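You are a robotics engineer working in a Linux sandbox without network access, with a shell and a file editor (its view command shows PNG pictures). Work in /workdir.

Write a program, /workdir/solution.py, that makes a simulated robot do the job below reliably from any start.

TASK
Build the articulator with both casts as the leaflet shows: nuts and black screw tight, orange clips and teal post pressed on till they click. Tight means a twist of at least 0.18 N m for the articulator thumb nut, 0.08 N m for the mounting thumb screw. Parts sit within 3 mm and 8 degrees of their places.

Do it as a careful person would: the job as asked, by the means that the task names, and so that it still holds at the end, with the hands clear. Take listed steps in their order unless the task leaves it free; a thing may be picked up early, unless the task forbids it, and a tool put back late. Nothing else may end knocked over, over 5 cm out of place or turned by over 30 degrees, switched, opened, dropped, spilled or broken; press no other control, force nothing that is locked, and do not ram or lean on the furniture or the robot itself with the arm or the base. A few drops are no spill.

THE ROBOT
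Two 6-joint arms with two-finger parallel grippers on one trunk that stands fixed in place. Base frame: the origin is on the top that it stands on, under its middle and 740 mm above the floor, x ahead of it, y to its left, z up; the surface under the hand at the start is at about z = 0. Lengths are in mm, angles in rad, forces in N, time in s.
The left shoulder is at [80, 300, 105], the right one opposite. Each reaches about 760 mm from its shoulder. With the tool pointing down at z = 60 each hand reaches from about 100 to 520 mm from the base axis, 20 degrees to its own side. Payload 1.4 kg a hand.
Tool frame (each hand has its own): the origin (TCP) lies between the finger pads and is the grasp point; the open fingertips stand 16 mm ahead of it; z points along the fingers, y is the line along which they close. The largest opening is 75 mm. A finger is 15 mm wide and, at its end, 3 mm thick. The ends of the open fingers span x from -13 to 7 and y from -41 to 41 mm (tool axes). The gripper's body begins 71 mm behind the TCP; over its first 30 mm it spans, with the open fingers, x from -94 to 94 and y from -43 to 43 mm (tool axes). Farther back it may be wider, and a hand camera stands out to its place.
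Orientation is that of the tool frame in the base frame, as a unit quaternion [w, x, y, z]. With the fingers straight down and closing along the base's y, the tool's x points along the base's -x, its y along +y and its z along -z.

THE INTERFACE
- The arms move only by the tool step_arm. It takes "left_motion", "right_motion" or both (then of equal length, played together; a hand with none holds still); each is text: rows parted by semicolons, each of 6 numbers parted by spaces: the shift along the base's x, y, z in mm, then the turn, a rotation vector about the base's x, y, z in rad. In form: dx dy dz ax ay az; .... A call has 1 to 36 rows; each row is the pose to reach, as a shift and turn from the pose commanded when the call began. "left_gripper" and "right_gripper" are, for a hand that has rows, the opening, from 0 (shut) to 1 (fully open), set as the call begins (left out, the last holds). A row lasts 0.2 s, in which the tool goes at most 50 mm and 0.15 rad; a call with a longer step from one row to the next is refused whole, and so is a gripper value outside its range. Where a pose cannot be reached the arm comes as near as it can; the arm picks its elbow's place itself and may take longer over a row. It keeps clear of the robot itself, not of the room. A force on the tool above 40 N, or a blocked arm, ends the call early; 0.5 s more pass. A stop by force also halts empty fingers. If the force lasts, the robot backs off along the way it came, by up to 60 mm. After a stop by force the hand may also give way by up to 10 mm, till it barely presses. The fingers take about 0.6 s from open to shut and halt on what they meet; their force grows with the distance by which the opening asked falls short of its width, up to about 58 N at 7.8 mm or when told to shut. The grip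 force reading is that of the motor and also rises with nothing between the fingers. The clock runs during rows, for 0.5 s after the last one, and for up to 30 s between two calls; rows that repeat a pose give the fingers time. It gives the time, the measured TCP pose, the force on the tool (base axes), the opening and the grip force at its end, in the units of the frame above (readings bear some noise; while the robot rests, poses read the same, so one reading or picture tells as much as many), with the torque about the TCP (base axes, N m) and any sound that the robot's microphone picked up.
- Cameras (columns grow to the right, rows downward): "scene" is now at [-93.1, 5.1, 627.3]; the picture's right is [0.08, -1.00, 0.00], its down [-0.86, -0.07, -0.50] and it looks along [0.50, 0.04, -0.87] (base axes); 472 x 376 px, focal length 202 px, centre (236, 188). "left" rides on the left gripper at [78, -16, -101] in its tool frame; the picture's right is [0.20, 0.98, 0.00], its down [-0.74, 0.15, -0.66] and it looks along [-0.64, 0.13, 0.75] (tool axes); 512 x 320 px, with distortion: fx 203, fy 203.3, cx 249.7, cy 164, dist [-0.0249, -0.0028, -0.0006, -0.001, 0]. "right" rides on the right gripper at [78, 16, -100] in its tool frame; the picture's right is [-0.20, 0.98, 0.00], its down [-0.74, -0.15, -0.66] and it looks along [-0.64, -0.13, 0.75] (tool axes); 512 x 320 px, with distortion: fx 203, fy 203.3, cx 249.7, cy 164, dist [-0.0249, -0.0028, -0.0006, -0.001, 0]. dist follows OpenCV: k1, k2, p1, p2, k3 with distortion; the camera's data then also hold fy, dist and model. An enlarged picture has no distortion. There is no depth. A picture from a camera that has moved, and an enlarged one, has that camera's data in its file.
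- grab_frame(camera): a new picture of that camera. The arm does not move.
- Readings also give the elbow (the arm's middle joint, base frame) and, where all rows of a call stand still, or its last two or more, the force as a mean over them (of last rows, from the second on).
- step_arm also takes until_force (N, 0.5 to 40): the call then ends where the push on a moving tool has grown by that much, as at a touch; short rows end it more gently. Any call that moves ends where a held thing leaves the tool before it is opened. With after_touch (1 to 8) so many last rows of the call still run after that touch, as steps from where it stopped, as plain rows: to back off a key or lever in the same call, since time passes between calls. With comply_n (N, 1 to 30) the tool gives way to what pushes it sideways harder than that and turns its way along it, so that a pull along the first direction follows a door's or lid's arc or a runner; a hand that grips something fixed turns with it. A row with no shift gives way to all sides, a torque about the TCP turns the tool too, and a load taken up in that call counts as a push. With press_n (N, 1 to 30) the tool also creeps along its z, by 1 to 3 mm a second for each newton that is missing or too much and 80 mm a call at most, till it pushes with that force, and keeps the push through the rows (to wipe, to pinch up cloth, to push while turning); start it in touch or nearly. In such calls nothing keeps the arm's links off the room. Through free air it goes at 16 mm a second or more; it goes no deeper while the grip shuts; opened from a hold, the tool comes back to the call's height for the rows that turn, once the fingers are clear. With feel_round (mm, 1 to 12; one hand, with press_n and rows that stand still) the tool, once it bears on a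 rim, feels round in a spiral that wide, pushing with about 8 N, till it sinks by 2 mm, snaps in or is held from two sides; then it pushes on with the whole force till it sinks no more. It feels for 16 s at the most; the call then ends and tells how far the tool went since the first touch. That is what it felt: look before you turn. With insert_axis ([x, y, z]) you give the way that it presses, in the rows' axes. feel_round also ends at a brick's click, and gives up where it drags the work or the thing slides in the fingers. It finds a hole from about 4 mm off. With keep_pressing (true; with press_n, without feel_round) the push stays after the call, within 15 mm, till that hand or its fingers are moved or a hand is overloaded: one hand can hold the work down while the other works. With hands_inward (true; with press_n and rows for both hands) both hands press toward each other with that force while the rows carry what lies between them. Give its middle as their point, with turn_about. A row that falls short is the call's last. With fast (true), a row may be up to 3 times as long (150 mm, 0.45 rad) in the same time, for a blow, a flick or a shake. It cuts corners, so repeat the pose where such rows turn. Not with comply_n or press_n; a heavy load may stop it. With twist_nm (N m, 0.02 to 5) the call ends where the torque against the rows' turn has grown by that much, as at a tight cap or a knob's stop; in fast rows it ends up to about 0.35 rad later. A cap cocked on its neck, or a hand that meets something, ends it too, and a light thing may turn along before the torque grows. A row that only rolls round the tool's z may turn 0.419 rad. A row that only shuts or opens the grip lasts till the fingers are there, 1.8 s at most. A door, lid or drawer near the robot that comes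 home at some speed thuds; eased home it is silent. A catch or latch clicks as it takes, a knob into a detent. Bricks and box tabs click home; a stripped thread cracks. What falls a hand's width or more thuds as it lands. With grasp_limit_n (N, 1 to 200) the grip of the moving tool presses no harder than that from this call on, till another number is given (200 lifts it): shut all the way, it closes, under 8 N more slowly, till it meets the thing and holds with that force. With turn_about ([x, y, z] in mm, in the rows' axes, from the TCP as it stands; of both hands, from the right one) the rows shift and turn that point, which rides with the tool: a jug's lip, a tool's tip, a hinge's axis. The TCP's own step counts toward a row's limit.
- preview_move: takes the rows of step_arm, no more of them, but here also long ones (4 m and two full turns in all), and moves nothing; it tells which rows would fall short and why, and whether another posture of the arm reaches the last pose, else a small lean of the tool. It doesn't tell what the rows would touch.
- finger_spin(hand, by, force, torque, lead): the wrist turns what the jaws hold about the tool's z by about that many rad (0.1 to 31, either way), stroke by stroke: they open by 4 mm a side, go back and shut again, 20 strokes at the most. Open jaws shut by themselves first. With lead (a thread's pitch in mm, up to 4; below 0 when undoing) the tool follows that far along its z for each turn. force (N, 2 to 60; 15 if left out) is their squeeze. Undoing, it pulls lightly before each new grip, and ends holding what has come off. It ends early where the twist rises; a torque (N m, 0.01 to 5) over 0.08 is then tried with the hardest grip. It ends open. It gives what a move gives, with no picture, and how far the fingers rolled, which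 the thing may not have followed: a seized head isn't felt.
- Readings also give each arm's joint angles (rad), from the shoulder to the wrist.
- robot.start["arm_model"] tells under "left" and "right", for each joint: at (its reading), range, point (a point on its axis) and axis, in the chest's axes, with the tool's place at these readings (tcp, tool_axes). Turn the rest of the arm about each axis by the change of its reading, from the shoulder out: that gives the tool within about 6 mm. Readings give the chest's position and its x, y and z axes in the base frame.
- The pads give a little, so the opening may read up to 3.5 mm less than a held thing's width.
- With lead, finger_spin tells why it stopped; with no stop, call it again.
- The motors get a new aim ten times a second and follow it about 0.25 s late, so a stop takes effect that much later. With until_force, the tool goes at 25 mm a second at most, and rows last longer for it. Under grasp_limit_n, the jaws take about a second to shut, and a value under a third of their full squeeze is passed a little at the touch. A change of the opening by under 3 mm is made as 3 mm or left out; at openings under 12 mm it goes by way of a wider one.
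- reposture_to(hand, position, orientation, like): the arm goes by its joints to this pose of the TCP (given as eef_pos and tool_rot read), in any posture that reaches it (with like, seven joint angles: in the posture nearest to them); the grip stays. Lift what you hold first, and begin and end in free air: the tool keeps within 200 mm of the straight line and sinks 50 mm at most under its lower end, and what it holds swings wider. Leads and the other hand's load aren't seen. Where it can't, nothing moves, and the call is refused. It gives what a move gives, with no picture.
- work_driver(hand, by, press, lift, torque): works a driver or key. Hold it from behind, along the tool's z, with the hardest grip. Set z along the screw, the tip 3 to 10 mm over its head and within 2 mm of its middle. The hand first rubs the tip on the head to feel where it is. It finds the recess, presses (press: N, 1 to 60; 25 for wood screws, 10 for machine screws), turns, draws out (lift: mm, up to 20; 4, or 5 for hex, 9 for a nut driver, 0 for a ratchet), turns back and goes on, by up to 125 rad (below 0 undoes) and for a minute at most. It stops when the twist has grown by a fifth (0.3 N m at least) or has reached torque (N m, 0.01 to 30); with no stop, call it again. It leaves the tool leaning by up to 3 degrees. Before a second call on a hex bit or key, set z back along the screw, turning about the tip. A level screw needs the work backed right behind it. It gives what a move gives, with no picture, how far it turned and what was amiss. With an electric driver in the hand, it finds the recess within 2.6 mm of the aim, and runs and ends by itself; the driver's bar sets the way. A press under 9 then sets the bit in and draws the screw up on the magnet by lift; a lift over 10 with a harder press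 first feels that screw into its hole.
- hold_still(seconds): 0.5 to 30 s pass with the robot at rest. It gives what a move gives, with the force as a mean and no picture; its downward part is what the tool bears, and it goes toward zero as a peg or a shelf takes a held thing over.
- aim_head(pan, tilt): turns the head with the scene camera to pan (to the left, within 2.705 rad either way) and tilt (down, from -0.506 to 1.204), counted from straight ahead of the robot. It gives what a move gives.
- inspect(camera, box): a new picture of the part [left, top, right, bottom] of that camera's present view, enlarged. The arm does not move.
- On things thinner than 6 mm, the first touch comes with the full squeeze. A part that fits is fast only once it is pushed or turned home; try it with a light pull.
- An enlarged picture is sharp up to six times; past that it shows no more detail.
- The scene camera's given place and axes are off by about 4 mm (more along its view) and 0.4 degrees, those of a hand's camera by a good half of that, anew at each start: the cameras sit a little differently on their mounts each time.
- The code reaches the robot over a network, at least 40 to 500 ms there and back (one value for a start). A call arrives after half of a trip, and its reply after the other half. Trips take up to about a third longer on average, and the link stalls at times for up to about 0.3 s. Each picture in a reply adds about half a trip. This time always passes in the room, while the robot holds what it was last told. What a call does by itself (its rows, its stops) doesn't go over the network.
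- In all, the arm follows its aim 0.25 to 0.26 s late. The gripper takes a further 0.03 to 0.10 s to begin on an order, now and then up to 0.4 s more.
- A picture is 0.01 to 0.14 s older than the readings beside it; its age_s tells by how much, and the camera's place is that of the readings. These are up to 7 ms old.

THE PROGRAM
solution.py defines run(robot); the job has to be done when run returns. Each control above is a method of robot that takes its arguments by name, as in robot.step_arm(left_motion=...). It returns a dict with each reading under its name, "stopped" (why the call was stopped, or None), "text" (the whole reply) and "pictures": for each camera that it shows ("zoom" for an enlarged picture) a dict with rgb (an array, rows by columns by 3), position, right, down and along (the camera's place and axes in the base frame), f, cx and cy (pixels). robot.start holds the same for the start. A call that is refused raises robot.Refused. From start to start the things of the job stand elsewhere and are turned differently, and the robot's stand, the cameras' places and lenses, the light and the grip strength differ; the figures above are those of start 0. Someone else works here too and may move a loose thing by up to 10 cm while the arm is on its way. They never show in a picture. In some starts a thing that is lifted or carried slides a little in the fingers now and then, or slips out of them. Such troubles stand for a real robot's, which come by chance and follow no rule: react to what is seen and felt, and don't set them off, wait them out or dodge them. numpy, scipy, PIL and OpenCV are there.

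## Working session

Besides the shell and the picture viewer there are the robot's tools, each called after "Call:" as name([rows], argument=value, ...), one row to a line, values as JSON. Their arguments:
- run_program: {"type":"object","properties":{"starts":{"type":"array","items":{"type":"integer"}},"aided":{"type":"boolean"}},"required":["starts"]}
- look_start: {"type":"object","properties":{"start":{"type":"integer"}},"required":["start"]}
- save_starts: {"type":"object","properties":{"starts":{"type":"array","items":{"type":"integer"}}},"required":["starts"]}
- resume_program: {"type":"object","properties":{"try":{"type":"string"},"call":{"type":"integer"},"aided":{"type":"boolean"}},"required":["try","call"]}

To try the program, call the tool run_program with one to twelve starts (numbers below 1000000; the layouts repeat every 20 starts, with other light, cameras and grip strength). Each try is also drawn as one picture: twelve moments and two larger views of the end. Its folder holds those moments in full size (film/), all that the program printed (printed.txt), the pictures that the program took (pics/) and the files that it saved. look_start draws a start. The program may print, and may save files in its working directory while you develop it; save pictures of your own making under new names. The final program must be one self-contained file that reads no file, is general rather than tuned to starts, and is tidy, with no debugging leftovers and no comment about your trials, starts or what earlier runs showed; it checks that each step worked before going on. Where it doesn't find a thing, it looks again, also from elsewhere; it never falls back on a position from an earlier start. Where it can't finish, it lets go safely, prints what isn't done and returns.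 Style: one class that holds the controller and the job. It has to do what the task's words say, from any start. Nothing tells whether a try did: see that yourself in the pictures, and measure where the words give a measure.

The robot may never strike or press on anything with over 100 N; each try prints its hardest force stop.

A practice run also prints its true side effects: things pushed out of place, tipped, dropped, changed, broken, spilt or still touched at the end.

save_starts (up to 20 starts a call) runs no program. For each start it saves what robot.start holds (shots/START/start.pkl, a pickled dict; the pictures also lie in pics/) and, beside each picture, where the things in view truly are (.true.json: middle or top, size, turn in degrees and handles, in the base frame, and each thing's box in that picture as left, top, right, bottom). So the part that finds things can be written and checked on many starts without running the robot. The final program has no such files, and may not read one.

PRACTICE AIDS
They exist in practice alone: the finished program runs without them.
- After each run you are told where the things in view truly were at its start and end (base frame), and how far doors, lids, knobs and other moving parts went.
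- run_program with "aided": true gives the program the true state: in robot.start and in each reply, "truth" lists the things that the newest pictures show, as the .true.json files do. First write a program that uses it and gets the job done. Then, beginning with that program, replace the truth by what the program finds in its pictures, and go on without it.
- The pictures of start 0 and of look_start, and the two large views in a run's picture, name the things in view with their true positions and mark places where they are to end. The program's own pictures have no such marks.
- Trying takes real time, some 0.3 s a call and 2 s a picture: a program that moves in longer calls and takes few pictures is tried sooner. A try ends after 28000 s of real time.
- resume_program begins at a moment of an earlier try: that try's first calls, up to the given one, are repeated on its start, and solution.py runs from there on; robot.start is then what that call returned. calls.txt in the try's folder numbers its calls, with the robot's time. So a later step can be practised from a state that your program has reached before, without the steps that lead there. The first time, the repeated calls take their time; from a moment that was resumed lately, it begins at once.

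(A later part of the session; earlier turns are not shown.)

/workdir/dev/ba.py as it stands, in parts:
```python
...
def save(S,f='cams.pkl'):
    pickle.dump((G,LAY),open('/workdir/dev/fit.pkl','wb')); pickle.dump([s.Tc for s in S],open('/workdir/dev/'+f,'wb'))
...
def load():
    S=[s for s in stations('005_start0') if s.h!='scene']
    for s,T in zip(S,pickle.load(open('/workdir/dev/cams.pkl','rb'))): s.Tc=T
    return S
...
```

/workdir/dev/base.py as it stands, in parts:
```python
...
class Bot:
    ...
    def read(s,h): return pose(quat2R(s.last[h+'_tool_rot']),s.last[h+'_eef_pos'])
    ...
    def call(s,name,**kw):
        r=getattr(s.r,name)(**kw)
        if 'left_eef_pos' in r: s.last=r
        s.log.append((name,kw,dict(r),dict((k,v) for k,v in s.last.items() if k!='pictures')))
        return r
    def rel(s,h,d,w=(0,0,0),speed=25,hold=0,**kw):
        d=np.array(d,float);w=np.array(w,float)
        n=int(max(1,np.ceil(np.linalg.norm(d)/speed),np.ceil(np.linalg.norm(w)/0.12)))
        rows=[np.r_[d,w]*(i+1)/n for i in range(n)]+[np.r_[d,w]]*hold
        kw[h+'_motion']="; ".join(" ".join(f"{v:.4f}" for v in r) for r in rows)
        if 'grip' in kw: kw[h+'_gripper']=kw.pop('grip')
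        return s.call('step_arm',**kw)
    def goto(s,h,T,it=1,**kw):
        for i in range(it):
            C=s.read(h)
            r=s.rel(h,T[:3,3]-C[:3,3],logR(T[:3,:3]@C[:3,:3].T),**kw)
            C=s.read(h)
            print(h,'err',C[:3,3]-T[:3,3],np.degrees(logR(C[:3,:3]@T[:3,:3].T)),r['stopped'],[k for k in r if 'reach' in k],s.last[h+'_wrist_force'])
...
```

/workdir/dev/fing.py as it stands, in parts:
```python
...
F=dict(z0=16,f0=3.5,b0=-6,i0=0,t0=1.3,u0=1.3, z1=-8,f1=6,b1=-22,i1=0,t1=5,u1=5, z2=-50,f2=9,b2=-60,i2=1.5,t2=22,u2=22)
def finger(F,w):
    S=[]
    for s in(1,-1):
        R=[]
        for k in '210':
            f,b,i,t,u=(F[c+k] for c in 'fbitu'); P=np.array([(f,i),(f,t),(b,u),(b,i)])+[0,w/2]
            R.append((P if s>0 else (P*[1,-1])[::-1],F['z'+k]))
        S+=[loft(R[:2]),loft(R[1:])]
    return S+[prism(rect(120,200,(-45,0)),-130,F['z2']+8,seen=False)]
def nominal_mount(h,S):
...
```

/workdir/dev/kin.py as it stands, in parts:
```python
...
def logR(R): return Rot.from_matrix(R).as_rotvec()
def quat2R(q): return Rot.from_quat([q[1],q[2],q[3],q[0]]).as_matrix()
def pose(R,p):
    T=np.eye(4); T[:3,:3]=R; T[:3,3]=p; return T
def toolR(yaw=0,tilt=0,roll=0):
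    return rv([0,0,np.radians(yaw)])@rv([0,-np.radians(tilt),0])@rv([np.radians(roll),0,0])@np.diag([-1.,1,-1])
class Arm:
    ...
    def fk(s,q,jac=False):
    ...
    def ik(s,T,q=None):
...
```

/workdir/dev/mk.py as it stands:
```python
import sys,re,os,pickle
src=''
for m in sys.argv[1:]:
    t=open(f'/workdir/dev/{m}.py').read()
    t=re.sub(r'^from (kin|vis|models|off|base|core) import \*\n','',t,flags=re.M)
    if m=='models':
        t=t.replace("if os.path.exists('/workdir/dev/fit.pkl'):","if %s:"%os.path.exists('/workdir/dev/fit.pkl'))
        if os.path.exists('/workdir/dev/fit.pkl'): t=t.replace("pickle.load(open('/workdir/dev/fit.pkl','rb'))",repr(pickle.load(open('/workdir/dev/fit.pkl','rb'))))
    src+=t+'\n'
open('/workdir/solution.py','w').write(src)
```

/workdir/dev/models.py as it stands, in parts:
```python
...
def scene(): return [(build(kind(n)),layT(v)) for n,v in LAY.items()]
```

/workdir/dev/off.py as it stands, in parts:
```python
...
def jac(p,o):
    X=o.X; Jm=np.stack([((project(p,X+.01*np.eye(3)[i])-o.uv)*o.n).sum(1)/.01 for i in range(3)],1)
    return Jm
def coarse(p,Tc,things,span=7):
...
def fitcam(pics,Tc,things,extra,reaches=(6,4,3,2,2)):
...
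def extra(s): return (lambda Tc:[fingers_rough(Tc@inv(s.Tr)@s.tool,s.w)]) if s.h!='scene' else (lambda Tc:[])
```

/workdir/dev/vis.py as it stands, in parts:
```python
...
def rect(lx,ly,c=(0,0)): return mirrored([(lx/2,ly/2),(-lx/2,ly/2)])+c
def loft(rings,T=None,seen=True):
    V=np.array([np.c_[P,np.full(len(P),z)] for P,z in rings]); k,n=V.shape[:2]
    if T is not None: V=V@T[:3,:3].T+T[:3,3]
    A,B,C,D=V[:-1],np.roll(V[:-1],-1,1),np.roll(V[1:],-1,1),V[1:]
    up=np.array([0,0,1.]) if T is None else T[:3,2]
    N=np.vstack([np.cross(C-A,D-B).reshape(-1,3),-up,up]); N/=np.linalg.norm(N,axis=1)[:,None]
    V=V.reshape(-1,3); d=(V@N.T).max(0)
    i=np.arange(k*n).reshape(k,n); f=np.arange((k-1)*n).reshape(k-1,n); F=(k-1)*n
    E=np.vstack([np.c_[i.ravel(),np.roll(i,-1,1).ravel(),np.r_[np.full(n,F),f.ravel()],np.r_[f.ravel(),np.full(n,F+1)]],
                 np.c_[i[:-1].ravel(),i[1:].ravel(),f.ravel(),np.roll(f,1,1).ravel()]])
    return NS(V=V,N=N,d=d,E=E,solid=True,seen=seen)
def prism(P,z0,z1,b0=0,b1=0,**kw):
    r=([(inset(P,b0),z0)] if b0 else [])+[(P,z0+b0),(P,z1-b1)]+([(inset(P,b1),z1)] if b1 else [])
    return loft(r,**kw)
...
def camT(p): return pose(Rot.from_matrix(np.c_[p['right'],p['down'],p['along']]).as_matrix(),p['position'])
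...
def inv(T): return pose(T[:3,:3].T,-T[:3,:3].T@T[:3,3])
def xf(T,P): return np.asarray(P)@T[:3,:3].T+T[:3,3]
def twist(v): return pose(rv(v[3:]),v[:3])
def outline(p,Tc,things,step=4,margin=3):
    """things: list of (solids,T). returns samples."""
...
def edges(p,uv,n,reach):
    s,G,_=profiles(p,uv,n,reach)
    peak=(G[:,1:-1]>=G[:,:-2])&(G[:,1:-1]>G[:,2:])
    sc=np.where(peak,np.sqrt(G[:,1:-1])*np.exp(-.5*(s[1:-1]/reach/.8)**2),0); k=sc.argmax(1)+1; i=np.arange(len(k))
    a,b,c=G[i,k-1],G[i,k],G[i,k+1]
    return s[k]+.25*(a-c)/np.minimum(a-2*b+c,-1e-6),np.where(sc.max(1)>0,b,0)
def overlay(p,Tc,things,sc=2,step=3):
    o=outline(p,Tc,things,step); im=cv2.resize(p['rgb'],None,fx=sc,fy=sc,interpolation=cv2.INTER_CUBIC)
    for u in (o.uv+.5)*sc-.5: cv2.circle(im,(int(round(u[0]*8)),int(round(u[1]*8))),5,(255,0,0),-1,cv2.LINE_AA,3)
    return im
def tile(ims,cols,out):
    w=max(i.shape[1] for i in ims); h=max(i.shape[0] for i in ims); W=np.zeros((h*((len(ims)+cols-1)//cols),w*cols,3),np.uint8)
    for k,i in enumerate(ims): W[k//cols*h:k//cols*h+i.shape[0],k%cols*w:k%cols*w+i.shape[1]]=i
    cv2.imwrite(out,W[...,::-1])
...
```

View /workdir/pics/m.png

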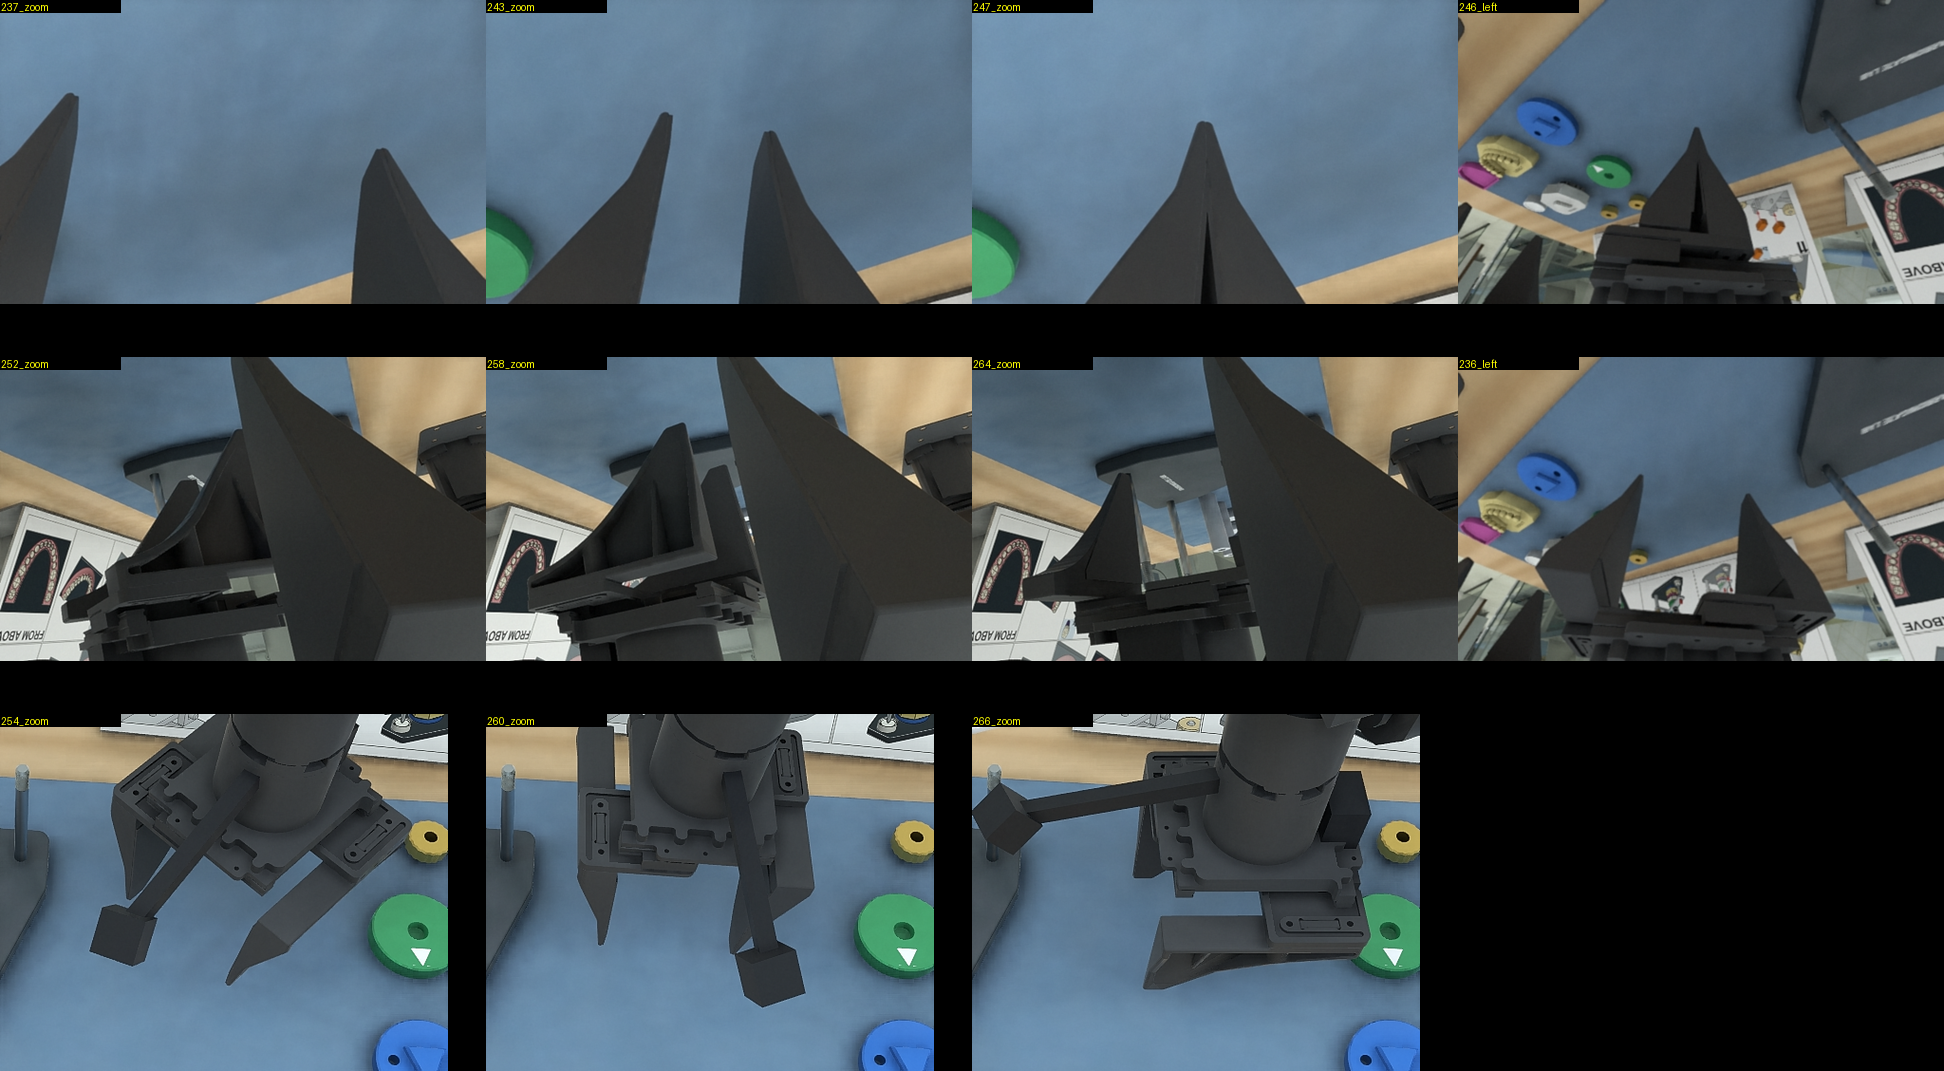

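```bash
cd /workdir/dev; cat > fing2.py <<'EOF'
from fing import *
S=load(); M=pickle.load(open('mount.pkl','rb'))
D=[]
for k in range(20):
    st=pickle.load(open(f'../shots/{k}/start.pkl','rb'))
    for h in('left','right'):
        p=st['pictures'][h]; m=inv(pose(quat2R(st[h+'_tool_rot']),st[h+'_eef_pos']))@camT(p)
        D.append(NS(h=h,k=k,p=p,m=m,w=st[h+'_gripper_width']))
        if k<5: print(k,h,m[:3,3],np.degrees(logR(inv(M[h])[:3,:3]@m[:3,:3])),p['f'],p['fy'],p['cx'],p['cy'],p['dist'].tolist(),p['rgb'].shape)
if __name__=='__main__':
    for h in M: print(h,np.mean([d.m[:3,3] for d in D if d.h==h],0),np.std([d.m[:3,3] for d in D if d.h==h],0))
    ims=[overlay(p,M['left'],[(finger(F,S[i].w),np.eye(4))],1) for i in(34,36) for p in S[i].pics]+[overlay(d.p,d.m,[(finger(F,d.w),np.eye(4))],1) for d in D[2:4]]
    tile(ims,3,'../pics/m.png')
EOF
python3 fing2.py
```

```text
0 left [ 78.01 -14.7  -99.88] [ 0.06 -0.01  0.03] 203.0 203.3 249.7 164.0 [-0.0249, -0.0028, -0.0006, -0.001, 0.0] (320, 512, 3)
0 right [  77.15   17.31 -100.56] [-0.05 -0.04  0.01] 203.0 203.3 249.7 164.0 [-0.0249, -0.0028, -0.0006, -0.001, 0.0] (320, 512, 3)
1 left [  78.12  -14.81 -100.07] [-0.03  0.11  0.14] 203.0 203.3 249.7 164.0 [-0.0249, -0.0028, -0.0006, -0.001, 0.0] (320, 512, 3)
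1 right [  76.82   17.22 -101.23] [-0.06 -0.08  0.04] 203.0 203.3 249.7 164.0 [-0.0249, -0.0028, -0.0006, -0.001, 0.0] (320, 512, 3)
2 left [ 78.31 -14.6  -99.69] [-0.11  0.02 -0.  ] 203.0 203.3 249.7 164.0 [-0.0249, -0.0028, -0.0006, -0.001, 0.0] (320, 512, 3)
2 right [  77.49   17.16 -100.37] [-0.16  0.02 -0.04] 203.0 203.3 249.7 164.0 [-0.0249, -0.0028, -0.0006, -0.001, 0.0] (320, 512, 3)
3 left [ 78.23 -14.65 -99.75] [0.01 0.15 0.21] 203.0 203.3 249.7 164.0 [-0.0249, -0.0028, -0.0006, -0.001, 0.0] (320, 512, 3)
3 right [  77.16   17.01 -100.88] [-0.03  0.05  0.12] 203.0 203.3 249.7 164.0 [-0.0249, -0.0028, -0.0006, -0.001, 0.0] (320, 512, 3)
4 left [ 78.01 -14.8  -99.83] [-0.19 -0.03  0.02] 203.0 203.3 249.7 164.0 [-0.0249, -0.0028, -0.0006, -0.001, 0.0] (320, 512, 3)
4 right [  77.06   17.11 -101.18] [-0.19  0.01  0.02] 203.0 203.3 249.7 164.0 [-0.0249, -0.0028, -0.0006, -0.001, 0.0] (320, 512, 3)
left [ 78.08 -14.74 -99.84] [0.16 0.12 0.12]
right [  77.06   17.03 -100.85] [0.18 0.16 0.23]
```

View /workdir/pics/m.png

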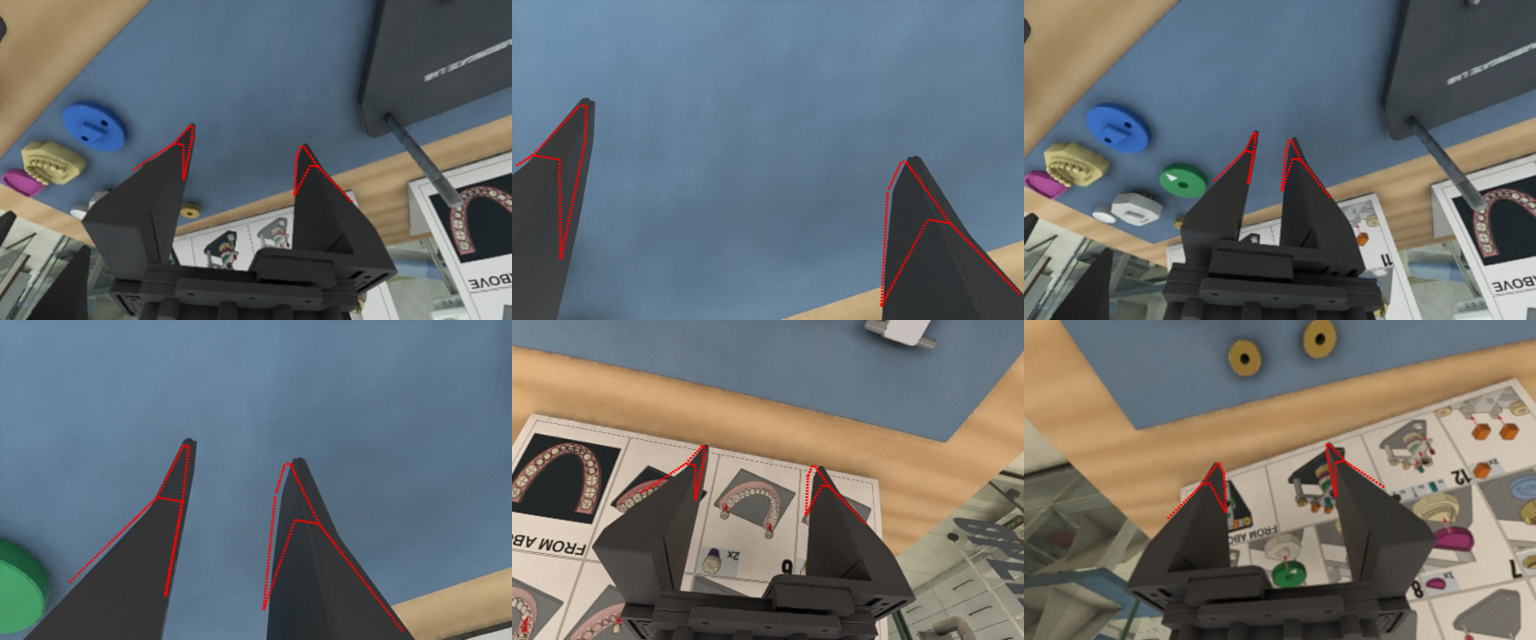

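```bash
cd /workdir/dev; python3 - <<'EOF'
t=open('vis.py').read()
t=t.replace("def loft(rings,T=None,seen=True):","def loft(rings,T=None,seen=True,joined=None):")
t=t.replace("    return NS(V=V,N=N,d=d,E=E,solid=True,seen=seen)","    if joined is not None: E=E[~(E[:,2:]==F+joined).any(1)]\n    return NS(V=V,N=N,d=d,E=E,solid=True,seen=seen)")
open('vis.py','w').write(t)
t=open('fing.py').read()
t=t.replace("S+=[loft(R[:2]),loft(R[1:])]","S+=[loft(R[:2],joined=1),loft(R[1:],joined=0)]").replace("prism(rect(120,200,(-45,0)),-130,F['z2']+8,seen=False)","prism(rect(100,160,(-44,0)),-130,-64,seen=False)")
open('fing.py','w').write(t)
EOF
cat > fing3.py <<'EOF'
from fing2 import *
th=scene()
for s in S[34:]:
    s.Tc,s.m,n=fitcam([p for p in s.pics if p['f']<300],coarse(s.pics[0],s.Tr,th+extra(s)(s.Tr),8),th,extra(s))
print([round(s.m,2) for s in S[34:]])
# views: (picture, mount index, opening, fixed transform from camera-of-mount to this camera)
idx={(d.h,d.k):i for i,d in enumerate(D)}; H=[d.h for d in D]
V=[(d.p,idx[d.h,d.k],d.w,np.eye(4),1) for d in D]
for i in (34,35,36): V+=[(p,0,S[i].w,np.eye(4),3) for p in S[i].pics]
for i in (38,40,42): V+=[(p,0,S[i].w,inv(S[i].Tc)@S[i+1].Tc,1) for p in S[i+1].pics if p['f']>300]
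keys=[k for k in F if k not in('z0','z2','i0')]; x=np.r_[[F[k] for k in keys],np.zeros(6*len(D))]; nk=len(keys)
def getF(x): f=dict(F); f.update(zip(keys,x[:nk])); return f
for reach in (5,4,3,3,2,2,1.5,1.5,1.2):
    Hs=np.diag(np.r_[np.full(nk,.3),np.tile([.02/2**2]*3+[.02/.004**2]*3,len(D))]*1.); g=np.r_[np.zeros(nk),-np.diag(Hs)[nk:]*x[nk:]]; R=[]
    for p,mi,w,E,wt in V:
        f=getF(x); T=M[H[mi]]@twist(x[nk+6*mi:nk+6*mi+6]); Tc=T@E; So=finger(f,w); own=np.allclose(E,np.eye(4))
        o=outline(p,Tc,[(So,np.eye(4))]+([] if own else [(finger(f,75),Tc@inv(M['right']))]),3); rc=reach*(p['f']/203)**.7
        d,st=edges(p,o.uv,o.n,max(rc,2)); Jm=jac(p,o); Jw=Jm@Tc[:3,:3].T; A=np.zeros((len(d),nk+6))
        for j,k in enumerate(keys):
            f2=dict(f); f2[k]+=.02
            for so,(a,b) in enumerate(zip(finger(f2,w)[:4],So)):
                m=o.solid==so; Dv=(a.V-b.V)/.02; t=o.t[m,None]; A[m,j]=(((1-t)*Dv[o.a[m]]+t*Dv[o.b[m]])*Jw[m]).sum(1)
        Jo=Jm@E[:3,:3].T; A[:,nk:]=-np.c_[Jo,np.cross(xf(E,o.X),Jo)]
        k=(st>(25 if own else 8))&(o.thing==0)&(xf(Tc,o.X)[:,2]>-38); ww=wt*k/(1+(d/(rc/3))**2); ix=np.r_[:nk,nk+6*mi:nk+6*mi+6]
        Hs[np.ix_(ix,ix)]+=A.T@(A*ww[:,None]); g[ix]+=A.T@(ww*d); R.append(np.median(np.abs(d[k])))
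    x+=np.linalg.solve(Hs,g)
print(np.array(R)); f=getF(x); print({k:round(float(v),2) for k,v in f.items()}); pickle.dump((f,x[nk:].reshape(-1,6)),open('finger.pkl','wb'))
for h in M:
    m=np.array([np.r_[(M[h]@twist(x[nk+6*i:nk+6*i+6]))[:3,3],np.degrees(x[nk+6*i+3:nk+6*i+6])] for i in range(len(D)) if H[i]==h]); print(h,m[0],m.mean(0),m.std(0))
ims=[overlay(p,M[H[mi]]@twist(x[nk+6*mi:nk+6*mi+6])@E,[(finger(f,w),np.eye(4))],1,5) for p,mi,w,E,_ in [V[i] for i in(2,41,45,46,47,48)]]
tile(ims,3,'../pics/m.png')
EOF
python3 fing3.py | tail -n +11
```

```text
[np.float64(0.1), np.float64(0.11), np.float64(0.15), np.float64(0.15), np.float64(0.14), np.float64(0.23), np.float64(0.22), np.float64(0.22), np.float64(0.11), np.float64(0.22)]
[0.26 0.31 0.13 0.08 0.15 0.08 0.15 0.11 0.11 0.11 0.16 0.16 0.09 0.08 0.18 0.16 0.15 0.11 0.27 0.13 0.1  0.39 0.19 0.14 0.12 0.2  0.13 0.08 0.14 0.11 0.12 0.11 0.19 0.1  0.13 0.14 0.11 0.17 0.13
 0.14 0.19 0.14 0.18 0.16 0.2  0.14 0.92 0.85 0.97]
{'z0': 16.0, 'f0': 6.47, 'b0': -5.41, 'i0': 0.0, 't0': 2.85, 'u0': 3.26, 'z1': -10.76, 'f1': 6.76, 'b1': -28.27, 'i1': 0.66, 't1': 7.58, 'u1': 2.53, 'z2': -50.0, 'f2': 7.29, 'b2': -63.56, 'i2': 3.61, 't2': 23.76, 'u2': 19.56}
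left [  80.15  -16.64 -100.51   -0.3     0.02    0.07] [ 79.46 -15.83 -98.68  -0.08  -0.19  -0.01] [2.35 1.81 2.04 0.65 0.39 0.15]
right [ 80.53  16.79 -99.96  -0.26  -0.73  -0.07] [ 78.66  17.04 -98.24  -0.33   0.02   0.  ] [1.61 1.57 1.36 0.18 0.48 0.16]
```

```bash
cd /workdir/dev; cat > armfit.py <<'EOF'
from fing import *
S=load(); M=pickle.load(open('mount.pkl','rb')); f,mx=pickle.load(open('finger.pkl','rb'))
st=pickle.load(open('../shots/0/start.pkl','rb'))
def torque(A,q):
    T,_,P,ax=A.fk(q,True)
    C=[P[0],(P[1]+P[2])/2,(P[2]+P[3])/2,(P[3]+P[4])/2,P[5],xf(T,[-44,0,-85])]; m=[0,1.47,.98,.47,.40,.7]
    return np.array([sum(np.cross(C[k]-P[j],[0,0,-9.81e-3*m[k]])@ax[j] for k in range(j,6)) for j in range(6)])
for hi,h in enumerate(('left','right')):
    A=Arm(st,h); Z=[s for s in S[:34] if s.h==h]
    for s in Z: s.qq=A.ik(s.Tr@inv(M[h]),s.q)[0]; s.tau=torque(A,s.qq)
    def res(x,mode):
        R=[]
        for s in Z:
            dq=x[:6]+(x[12:18]*s.tau if mode>0 else 0)
            T=(twist(x[18:24]) if mode>1 else np.eye(4))@A.fk(s.qq+dq); Tc=T@M[h]@twist(x[6:12])
            E=s.Tc@inv(Tc); R.append(np.r_[(E@T)[:3,3]-T[:3,3],np.degrees(logR(E[:3,:3]))*3])
        return np.r_[np.concatenate(R),x[6:9]/10,x[9:12]/.03,x[12:18]/.2,x[18:21]/20,x[21:24]/.1]
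    for mode in(0,1,2):
        r=least_squares(res,np.zeros(24),args=(mode,),x_scale='jac'); x=r.x; R=r.fun[:6*len(Z)].reshape(-1,6)/[1,1,1,3,3,3]
        print(h,mode,'dq',np.degrees(x[:6]),'mount',(M[h]@twist(x[6:12]))[:3,3],np.degrees(x[9:12]),'c',np.degrees(x[12:18]),'base',x[18:21],np.degrees(x[21:]),'\n   rms',R.std(0))
        if mode==1:
            q0=None
            for s,e in zip(Z,R):
                Tt=s.Tc@inv(M[h]@twist(x[6:12])); dq=A.ik(Tt,s.qq)[0]-s.qq
                print('  ',np.degrees(dq),'tau',s.tau[1:],'dir',np.sign(s.qq-q0).astype(int) if q0 is not None else ''); q0=s.qq
EOF
python3 armfit.py
```

```text
left 0 dq [-2.68  1.82  1.98  0.56 -2.98  0.72] mount [  73.03  -17.19 -110.99] [0.04 0.13 1.  ] c [0. 0. 0. 0. 0. 0.] base [0. 0. 0.] [0. 0. 0.] 
   rms [2.63 6.6  2.58 0.45 0.61 0.22]
left 1 dq [ -2.67   1.8  -15.06   1.65  -2.86   0.52] mount [  73.31  -17.66 -106.62] [0.37 0.27 0.82] c [ 0.   -0.05  3.01 -1.01 -0.46 -0.43] base [0. 0. 0.] [0. 0. 0.] 
   rms [2.49 6.46 1.85 0.47 0.6  0.21]
   [-0.29  1.78 -0.36  2.17 -3.17  2.81] tau [ 5.7   5.3   0.21 -0.    0.  ] dir 
   [ 0.23  1.41  0.19  1.92 -3.62  3.32] tau [4.9  5.2  0.11 0.   0.  ] dir [-1 -1  1  1 -1 -1]
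   [ 1.67  0.98  1.37  1.23 -2.71  5.  ] tau [ 1.81  5.46  0.47 -0.06  0.  ] dir [ 1 -1  1 -1  1  1]
   [ 0.84  2.06  1.08  0.55 -2.29  4.04] tau [ 0.82  5.31  0.3  -0.22  0.  ] dir [ 1 -1  1  1  1  1]
   [-1.17  2.1   0.14  1.14 -2.79  2.22] tau [ 2.36  5.19  0.1  -0.   -0.  ] dir [-1  1 -1 -1 -1 -1]
   [-1.88  1.66  1.95 -0.02 -2.91  1.27] tau [-0.61  5.47  0.65  0.01  0.  ] dir [ 1 -1  1 -1 -1  1]
   [-2.5   2.02  0.38  1.04 -2.23  0.82] tau [ 2.62  5.2   0.11 -0.01  0.  ] dir [ 1  1 -1 -1  1  1]
   [-2.52  2.02 -0.6   2.07 -2.21  1.03] tau [ 5.36  4.94 -0.14 -0.   -0.  ] dir [ 1  1 -1  1 -1 -1]
   [-3.39  3.13  0.64  1.21 -2.79 -0.54] tau [1.37 5.51 0.48 0.16 0.  ] dir [-1 -1  1 -1 -1 -1]
   [-0.01  3.52 -0.08  0.26 -2.63  2.9 ] tau [1.92 5.16 0.08 0.3  0.  ] dir [-1  1 -1  1 -1 -1]
   [-2.83  3.85 -0.35  2.14 -2.22 -0.14] tau [2.68 5.41 0.34 0.34 0.  ] dir [ 1  1 -1 -1 -1  1]
   [-3.97  1.64  0.75  2.24 -2.32 -0.73] tau [5.01 5.32 0.25 0.02 0.  ] dir [ 1  1 -1  1  1  1]
   [-3.44  0.89  1.85  1.57 -2.19 -0.37] tau [ 4.73  5.41  0.33 -0.05  0.  ] dir [ 1 -1  1 -1  1  1]
   [-3.71  0.55  2.7   0.12 -2.   -1.12] tau [ 3.55  5.44  0.34 -0.27  0.  ] dir [ 1 -1  1 -1  1  1]
   [-2.93  1.37  1.1   2.14 -2.26 -0.03] tau [ 6.8   5.46  0.39 -0.01  0.  ] dir [-1  1 -1  1 -1 -1]
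   [-2.76  0.97  1.89  1.54 -1.77  0.42] tau [ 7.67  5.35  0.26 -0.09  0.  ] dir [ 1  1  1 -1  1  1]
   [-3.08  0.85  2.35  1.66 -2.05  0.13] tau [ 9.77  5.46  0.37 -0.06  0.  ] dir [ 1  1 -1 -1 -1 -1]
   [-3.27  1.45  2.02  1.66 -3.01 -0.32] tau [ 9.18  5.97  0.88 -0.05  0.  ] dir [ 1 -1  1 -1  1 -1]
left 2 dq [-3.43  0.37 -0.69  4.31 -2.7   1.8 ] mount [  78.04  -16.18 -101.98] [0.13 0.07 0.17] c [-0.    0.05  0.12  0.53  1.28 -0.02] base [ 6.93  4.98 -9.34] [ 0.53 -1.01 -2.37] 
   rms [0.41 0.31 0.22 0.06 0.07 0.11]
right 0 dq [-2.49  1.75  0.74  1.32 -1.74 -2.  ] mount [  74.72   16.88 -106.66] [-0.09  0.43 -0.7 ] c [0. 0. 0. 0. 0. 0.] base [0. 0. 0.] [0. 0. 0.] 
   rms [2.11 6.88 2.8  0.34 0.57 0.15]
right 1 dq [-2.6   2.41 -8.98  2.53 -1.91 -2.61] mount [ 76.79  18.06 -99.73] [ 0.43 -0.13 -0.57] c [-0.   -0.16  1.51  0.36 -2.28 -0.84] base [0. 0. 0.] [0. 0. 0.] 
   rms [2.57 6.42 1.19 0.4  0.69 0.17]
   [-1.43  2.46 -2.75  3.57 -1.95 -1.34] tau [ 6.63  5.14  0.09  0.   -0.  ] dir 
   [-0.27  2.07 -2.06  3.24 -2.26 -0.38] tau [ 5.99  5.13  0.09 -0.    0.  ] dir [-1 -1  1 -1  1 -1]
   [ 0.64  1.78 -1.14  2.66 -2.34  0.51] tau [ 3.98  5.12  0.09 -0.01  0.  ] dir [-1 -1  1 -1  1 -1]
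   [-0.26  2.31 -0.75  1.73 -2.14 -0.19] tau [1.75 5.39 0.3  0.02 0.  ] dir [ 1 -1  1 -1 -1 -1]
   [-1.46  2.3  -2.36  2.73 -1.73 -1.33] tau [ 4.25  4.57 -0.34  0.   -0.  ] dir [ 1  1 -1  1  1  1]
   [-3.45  2.16 -1.34  2.24 -1.37 -3.32] tau [ 3.06  5.13  0.08  0.01 -0.  ] dir [ 1 -1  1 -1 -1  1]
   [-1.77  2.17 -2.82  3.45 -1.25 -1.86] tau [ 6.75  4.81 -0.18  0.01 -0.  ] dir [-1  1 -1  1  1 -1]
   [-0.05  4.12 -1.7   1.57 -1.98 -0.33] tau [2.   5.34 0.25 0.28 0.  ] dir [-1 -1  1 -1 -1 -1]
   [-0.95  1.6  -0.22  1.35 -0.91 -1.14] tau [ 2.01  5.29  0.2  -0.29  0.  ] dir [ 1  1 -1  1  1  1]
   [-1.65  1.49 -0.81  2.15 -0.52 -1.67] tau [ 4.01  5.21  0.15 -0.12  0.  ] dir [ 1  1 -1 -1 -1 -1]
   [-4.25  2.13 -1.23  2.9  -1.6  -4.17] tau [4.23 5.42 0.36 0.03 0.  ] dir [ 1  1  1 -1 -1 -1]
   [-4.93  2.92 -0.76  3.48 -3.66 -4.96] tau [2.87 5.93 1.06 0.23 0.  ] dir [-1 -1  1 -1 -1 -1]
   [-4.08  0.7   0.3   2.67 -2.17 -3.99] tau [ 5.71  5.75  0.67 -0.01  0.  ] dir [ 1  1 -1  1  1  1]
   [-3.46 -0.03  1.02  2.38 -1.75 -3.63] tau [ 7.45  5.69  0.6  -0.1   0.  ] dir [ 1  1 -1  1  1  1]
   [-2.94  0.62  0.19  2.72 -1.73 -3.25] tau [ 8.32  5.69  0.65 -0.06  0.  ] dir [-1  1 -1  1 -1 -1]
   [-2.83 -0.34  1.56  1.93 -0.75 -3.03] tau [ 8.37  5.44  0.35 -0.14  0.  ] dir [1 1 1 1 1 1]
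right 2 dq [-3.11 -0.28  0.97  2.78 -1.21 -1.09] mount [  78.84   14.98 -103.21] [0.02 0.04 0.22] c [-0.    0.06  0.12  0.45  0.82 -0.06] base [ 6.11 -0.73 -2.44] [ 0.13 -0.81  2.51] 
   rms [0.38 0.35 0.29 0.07 0.13 0.11]
```

```bash
cd /workdir/dev; cat > armfit2.py <<'EOF'
from fing import *
S=load(); M=pickle.load(open('mount.pkl','rb')); f,mx=pickle.load(open('finger.pkl','rb'))
st=pickle.load(open('../shots/0/start.pkl','rb'))
src=open('armfit.py').read(); exec(src[src.index('def torque'):src.index('for hi')])
for hi,h in enumerate(('left','right')):
    A=Arm(st,h); Z=[s for s in S[:34] if s.h==h]; q0=A.at
    for s in Z:
        s.qq=A.ik(s.Tr@inv(M[h]),s.q)[0]; s.tau=torque(A,s.qq); s.dir=np.sign(s.qq-q0); q0=s.qq
        _,_,P,_=A.fk(s.qq,True); s.l=[(P[2]-P[1])/264,(P[3]-P[2])/252]
    def res(x,mode):
        R=[]
        for s in Z:
            dq=x[:6]+(x[12:18]*s.tau if 'c' in mode else 0)+(x[24:30]*np.tanh(s.tau/.05) if 'b' in mode else 0)+(x[30:36]*s.dir if 'd' in mode else 0)+(x[36:42]*(s.qq-A.at) if 'g' in mode else 0)
            T=A.fk(s.qq+dq)
            if 'l' in mode: T[:3,3]+=x[42]*s.l[0]+x[43]*s.l[1]
            T=twist(x[18:24])@T; Tc=T@M[h]@twist(x[6:12])
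            E=s.Tc@inv(Tc); R.append(np.r_[(E@T)[:3,3]-T[:3,3],np.degrees(logR(E[:3,:3]))*3])
        return np.r_[np.concatenate(R),x[:6]/.3,(x[6:9]-mx[hi][:3])/5,x[9:12]/.02,x[12:18]/.2,x[18:21]/50,x[21:24]/.3,x[24:42]/.1,x[42:]/10]
    for mode in('','c','b','cb','cd','cg','cl','cbdgl'):
        r=least_squares(res,np.zeros(44),args=(mode,),x_scale='jac'); x=r.x; R=r.fun[:6*len(Z)].reshape(-1,6)/[1,1,1,3,3,3]
        print(h,mode,'rms',R.std(0),'dq',np.degrees(x[:6]),'mnt',(M[h]@twist(x[6:12]))[:3,3],np.degrees(x[9:12]),'base',x[18:21],np.degrees(x[21:24]))
        print('      ',*[f'{c} {np.degrees(x[i:i+6])}' for c,i in(('c',12),('b',24),('d',30),('g',36)) if c in mode],x[42:] if 'l' in mode else '')
EOF
python3 armfit2.py
```

```text
left  rms [0.41 0.33 0.48 0.14 0.16 0.11] dq [-3.01  0.63 -0.57  4.87 -2.84  1.69] mnt [  77.79  -16.35 -104.67] [0.34 0.14 0.11] base [  9.53   5.23 -15.17] [ 0.72 -1.12 -1.93]
       
left c rms [0.42 0.3  0.22 0.06 0.07 0.11] dq [-2.99  0.39 -0.74  4.35 -2.7   1.71] mnt [  78.07  -16.39 -101.8 ] [0.13 0.13 0.1 ] base [ 9.22  4.46 -9.34] [ 0.53 -1.01 -1.94]
       c [-0.    0.05  0.12  0.54  1.32 -0.02] 
left b rms [0.44 0.33 0.44 0.13 0.13 0.12] dq [-3.02  0.59 -0.33  4.55 -2.83  1.67] mnt [  77.92  -16.39 -104.05] [0.32 0.13 0.1 ] base [  9.5    5.16 -13.58] [ 0.71 -1.12 -1.92]
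       b [ 0.    0.06 -0.04  0.14  0.04  0.05] 
left cb rms [0.42 0.3  0.21 0.06 0.06 0.11] dq [-2.98  0.36 -0.63  4.26 -2.71  1.71] mnt [  78.11  -16.39 -101.81] [0.16 0.13 0.1 ] base [ 9.22  4.5  -9.17] [ 0.53 -1.01 -1.93]
       c [-0.    0.05  0.12  0.49  1.39 -0.02] b [ 0.    0.03 -0.07  0.06 -0.05 -0.1 ] 
left cd rms [0.36 0.22 0.18 0.06 0.07 0.09] dq [-2.93  0.42 -0.19  4.26 -2.71  1.71] mnt [  78.12  -16.32 -102.16] [0.14 0.13 0.09] base [ 9.11  4.53 -9.47] [ 0.55 -1.01 -1.91]
       c [-0.    0.05  0.03  0.57  1.12 -0.03] d [-0.1  -0.03 -0.   -0.   -0.03 -0.02] 
left cg rms [0.4  0.3  0.23 0.06 0.06 0.11] dq [-3.    0.52 -0.59  3.97 -2.71  1.7 ] mnt [  77.93  -16.39 -102.02] [0.11 0.13 0.1 ] base [ 9.2   4.41 -7.89] [ 0.53 -1.   -1.94]
       c [ 0.    0.03  0.18  0.75  1.18 -0.01] g [ 0.01  0.17 -0.07  0.54 -0.14  0.05] 
left cl rms [0.39 0.31 0.19 0.06 0.07 0.11] dq [-2.98  0.16 -0.77  4.72 -2.7   1.68] mnt [  78.12  -16.38 -101.45] [0.07 0.11 0.09] base [ 9.24  4.42 -9.91] [ 0.53 -1.   -1.9 ]
       c [-0.    0.06  0.1   0.56  1.49 -0.02] [-0.52  1.04]
left cbdgl rms [0.28 0.22 0.12 0.05 0.05 0.07] dq [-3.55  0.87 -0.01  3.92 -2.7   1.64] mnt [  78.16  -16.36 -101.75] [0.04 0.09 0.06] base [ 6.21  5.08 -6.77] [ 0.56 -0.99 -2.45]
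       c [ 0.   -0.03  0.14  1.    1.38 -0.02] b [-0.    0.04 -0.    0.02  0.06 -0.11] d [-0.13 -0.04 -0.   -0.03 -0.04 -0.03] g [ 0.07  0.92 -0.02  1.    0.15  0.01] [-0.68  1.78]
right  rms [0.49 0.44 0.48 0.1  0.19 0.12] dq [-2.78  0.01  1.5   2.95 -1.38 -1.14] mnt [  78.5    15.18 -105.45] [0.14 0.03 0.22] base [ 8.31 -1.01 -6.27] [-0.07 -0.92  2.12]
       
right c rms [0.38 0.36 0.29 0.08 0.13 0.11] dq [-2.74 -0.27  0.92  2.8  -1.21 -1.12] mnt [  78.93   15.08 -102.84] [0.   0.02 0.24] base [ 8.04 -0.29 -2.12] [ 0.14 -0.81  2.14]
       c [ 0.    0.06  0.12  0.47  0.9  -0.07] 
right b rms [0.54 0.4  0.41 0.1  0.1  0.11] dq [-2.79  0.09  1.63  2.46 -1.35 -1.12] mnt [  78.82   15.28 -103.96] [0.1  0.04 0.23] base [ 8.36 -1.14 -3.03] [-0.03 -0.93  2.15]
       b [-0.    0.01  0.18  0.2   0.11  0.18] 
right cb rms [0.4  0.32 0.27 0.07 0.1  0.1 ] dq [-2.77 -0.22  1.01  2.65 -1.2  -1.12] mnt [  78.94   15.16 -102.87] [0.   0.04 0.24] base [ 8.14 -0.35 -1.7 ] [ 0.14 -0.84  2.16]
       c [-0.    0.06  0.11  0.37  0.07 -0.06] b [ 0.   -0.02  0.11  0.08  0.19 -0.28] 
right cd rms [0.24 0.3  0.26 0.07 0.12 0.05] dq [-2.71 -0.21  0.89  2.91 -1.22 -1.14] mnt [  79.08   15.06 -102.97] [-0.03  0.01  0.23] base [ 7.96 -0.24 -2.63] [ 0.15 -0.79  2.12]
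       c [ 0.    0.06  0.1   0.5   0.98 -0.07] d [-0.1   0.03  0.02 -0.01 -0.03  0.01] 
right cg rms [0.37 0.33 0.23 0.08 0.09 0.1 ] dq [-2.72  3.19 -0.01  2.03 -1.19 -1.12] mnt [  79.14   14.89 -101.82] [0.01 0.04 0.29] base [ 7.98 -0.33  2.64] [ 0.11 -0.82  2.15]
       c [ 0.   -0.3   0.43  0.88 -0.47 -0.02] g [-0.    2.95  0.08  0.84 -0.98  0.08] 
right cl rms [0.34 0.34 0.26 0.08 0.13 0.11] dq [-2.97  0.1   0.64  2.82 -1.23 -1.11] mnt [  78.94   15.07 -102.92] [ 0.07 -0.01  0.22] base [ 6.91 -0.62 -3.13] [ 0.13 -0.83  2.39]
       c [ 0.    0.03  0.12  0.47  0.72 -0.07] [ 0.36 -1.35]
right cbdgl rms [0.19 0.22 0.23 0.07 0.08 0.04] dq [-2.67  2.27  0.06  2.19 -1.22 -1.16] mnt [  79.14   14.99 -102.62] [0.04 0.02 0.26] base [ 8.48 -0.05  1.09] [ 0.11 -0.81  2.05]
       c [-0.   -0.22  0.33  0.75 -1.96  0.01] b [0.   0.25 0.01 0.03 0.07 0.03] d [-0.1   0.    0.01  0.01 -0.02  0.01] g [ 0.04  2.16  0.12  0.66 -1.62  0.02] [-0.41 -1.06]
```

```bash
cd /workdir; cat > dev/exp3.py <<'EOF'
def run(robot):
    b=Bot(robot); h='left'
    b.goto(h,pose(toolR(-30,10),[300,220,160]),1,hold=2)
    b.goto(h,pose(toolR(-45,15),[240,90,150]),1,hold=2)
    def st(tag,r):
        print(tag,r['time'],np.array(r[h+'_eef_pos']),np.array(r[h+'_joint angles'])[J].tolist(),r[h+'_wrist_force'],r[h+'_ft_torque'],r['stopped'])
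    st('h',b.call('hold_still',seconds=2))
    for ax in range(3):
        for d in [1]*6+[-1]*10+[1]*4:
            st(f'a{ax} {d}',b.rel(h,np.eye(3)[ax]*d))
        st('h',b.call('hold_still',seconds=3))
    b.goto(h,pose(toolR(-45,15),[200,-60,150]),1,hold=2)
    b.goto(h,pose(toolR(-45,15),[230,-70,40]),1,hold=2,grip=0)
    b.call('grab_frame',camera=h)
    for i in range(16):
        r=b.rel(h,[0,0,-2],hold=2); st('down',r)
        if i%3==0: b.call('grab_frame',camera=h)
        if r[h+'_wrist_force'][2]>22: break
    b.call('grab_frame',camera=h)
    for i in range(4): st('up',b.rel(h,[0,0,2],hold=2))
    st('up',b.rel(h,[0,0,25],hold=2))
    for f in (3,6):
        r=b.rel(h,[0,0,-40],speed=3,until_force=f); st('uf',r); print(r['text'][-600:])
        st('h',b.call('hold_still',seconds=1))
        st('zero',b.rel(h,[0,0,0],hold=2))
        st('up',b.rel(h,[0,0,20],hold=2))
    r=b.rel(h,[0,0,-40],speed=3,until_force=3); st('uf',r)
    r=b.rel(h,[0,0,0],hold=8,press_n=10,insert_axis=[0,0,-1]); st('press',r); print(r['text'][-600:])
    st('h',b.call('hold_still',seconds=1))
    st('up',b.rel(h,[0,0,20],hold=2))
    b.save()
EOF
python3 dev/mk.py kin base exp3
```

```text
(no output)
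```

Call:
run_program(starts=[1])

```text
start 1: the program ran to its end; ended at 111 s after 109 calls; force stops 0; side effects: none; picture: runs/006_start1/film.png
truly, at the start (base frame, mm): column sleeve middle [286.0, 215.0, 39.0], turned -90.0 degrees; column sleeve middle [286.0, 265.0, 39.0], turned -90.0 degrees; hinge bridge middle [233.0, 315.0, 26.0], turned 0.0 degrees; pin table middle [266.0, -395.0, 14.0], turned -90.0 degrees; lower mounting plate middle [186.0, -220.0, 16.0], turned -90.0 degrees; lower study cast middle [184.0, -310.0, 22.0], turned -90.0 degrees; upper study cast middle [270.0, -315.0, 25.0], turned -90.0 degrees; upper mounting plate middle [274.0, -225.0, 14.0], turned -90.0 degrees; upper arm middle [236.0, 385.0, 23.0], turned -90.0 degrees; incisal pin middle [191.0, 460.0, 56.0], turned -90.0 degrees; articulator thumb nut middle [344.0, -240.0, 16.0], turned -90.0 degrees; hinge clip middle [231.0, 210.0, 15.0], turned -90.0 degrees; articulator thumb nut middle [344.0, -305.0, 16.0], turned -90.0 degrees; hinge clip middle [231.0, 262.0, 15.0], turned -90.0 degrees; jaw leaflet middle [551.0, 255.0, 133.0], turned -90.0 degrees; articulator leaflet middle [546.0, -225.0, 133.0], turned -82.0 degrees
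truly, at the end (base frame, mm): column sleeve middle [286.0, 215.0, 39.0], turned -90.0 degrees; pin table middle [266.0, -395.0, 14.0], turned -90.0 degrees; lower mounting plate middle [186.0, -220.0, 16.0], turned -90.0 degrees; lower study cast middle [184.0, -310.0, 22.0], turned -90.0 degrees; wax bite middle [182.0, -398.0, 13.0], turned -90.0 degrees; upper study cast middle [270.0, -315.0, 25.0], turned -90.0 degrees; upper mounting plate middle [274.0, -225.0, 14.0], turned -90.0 degrees; upper arm middle [236.0, 385.0, 23.0], turned -90.0 degrees; incisal pin middle [191.0, 460.0, 56.0], turned -90.0 degrees; articulator thumb nut middle [344.0, -240.0, 16.0], turned -90.0 degrees; hinge clip middle [231.0, 210.0, 15.0], turned -90.0 degrees; articulator thumb nut middle [344.0, -305.0, 16.0], turned -90.0 degrees; hinge clip middle [231.0, 262.0, 15.0], turned -90.0 degrees; mounting thumb screw middle [236.0, 460.0, 32.0], turned -90.0 degrees; articulator board middle [266.0, 30.0, 15.0], turned -90.0 degrees; articulator base middle [243.0, 85.0, 61.0], turned -90.0 degrees
, 1.497, 0.916, 1.663, 0.347] [-0.8, 2.6, -1.5] [-0.04, 0.0, 0.04] None
uf 101.3 [230.3 -73.1  27.1] [1.143, 0.504, 1.569, 0.822, 1.665, 0.349] [1.9, -3.9, 1.2] [0.03, 0.03, -0.01] stopped in row 13 (left hand): the force on the tool changed by as much as was asked; the commanded pose now lies on the row's line, as far along as the tool got
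22, 0.0, 1.0, 0.003]
right_wrist_force: [-0.3, 0.5, 0.3]
right_ft_torque: [0.0, 0.02, -0.01]
right_gripper_width: 75.0
right_grip_force: 0.0
right_joint angles: [0.007, 0.463, 0.0, 1.271, 1.45, 1.564, 0.007]
right_elbow: [198.1, -298.9, 340.8]
left joints allow a turn about the tool's z of: [2.443, -1.745]
chest position: [-0.1, -0.1, 104.9]
chest axes: [[1.0, 0.0, 0.0], [0.0, 1.0, 0.0], [0.0, 0.0, 1.0]]
head pan, tilt: [0.108, 1.089]
stopped in row 13 (left hand): the force on the tool changed by as much as was asked; the commanded pose now lies on the row's line, as far along as the tool got
h 102.9 [231.3 -72.7  26.9] [1.141, 0.504, 1.569, 0.822, 1.663, 0.347] [0.7, -0.8, 0.5] [0.03, 0.0, -0.03] None
zero 104.1 [231.3 -72.7  26.9] [1.141, 0.504, 1.569, 0.82, 1.663, 0.347] [0.3, -0.6, -0.1] [0.04, 0.02, 0.02] None
up 105.3 [230.7 -71.6  41.8] [1.141, 0.496, 1.518, 0.888, 1.663, 0.347] [0.4, 0.4, -0.7] [-0.03, 0.01, -0.02] None
uf 106.3 [231.1 -71.4  41.6] [1.14, 0.496, 1.522, 0.887, 1.663, 0.347] [-0.7, 1.2, -1.1] [-0.01, 0.0, 0.01] stopped in row 2 (left hand): the force on the tool changed by as much as was asked; the commanded pose now lies on the row's line, as far along as the tool got
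press 108.7 [231.  -71.9  26.4] [1.141, 0.499, 1.58, 0.812, 1.663, 0.347] [-0.2, -0.4, 7.0] [0.08, 0.02, 0.0] None
 1.58, 0.812, 1.663, 0.347]
left_elbow: [120.9, 167.0, 337.0]
right_eef_pos: [395.0, -296.4, 122.3]
right_tool_rot: [-0.022, 0.0, 1.0, 0.003]
right_wrist_force: [-0.3, -0.2, 0.0]
right_mean force: [-0.03, 0.05, -0.03]
right_ft_torque: [-0.01, 0.01, 0.02]
right_gripper_width: 75.0
right_grip_force: 0.2
right_joint angles: [0.007, 0.463, 0.0, 1.271, 1.45, 1.564, 0.007]
right_elbow: [198.1, -298.9, 340.8]
left joints allow a turn about the tool's z of: [2.443, -1.745]
chest position: [-0.1, -0.1, 104.9]
chest axes: [[1.0, 0.0, 0.0], [0.0, 1.0, 0.0], [0.0, 0.0, 1.0]]
head pan, tilt: [0.108, 1.089]
h 110.2 [230.8 -72.   26.3] [1.141, 0.499, 1.58, 0.812, 1.663, 0.349] [-0.2, -0.3, 6.3] [0.06, 0.03, 0.03] None
up 111.4 [230.1 -70.   32.8] [1.141, 0.499, 1.553, 0.855, 1.663, 0.347] [-0.6, -0.7, -0.7] [-0.02, -0.03, 0.03] None
```

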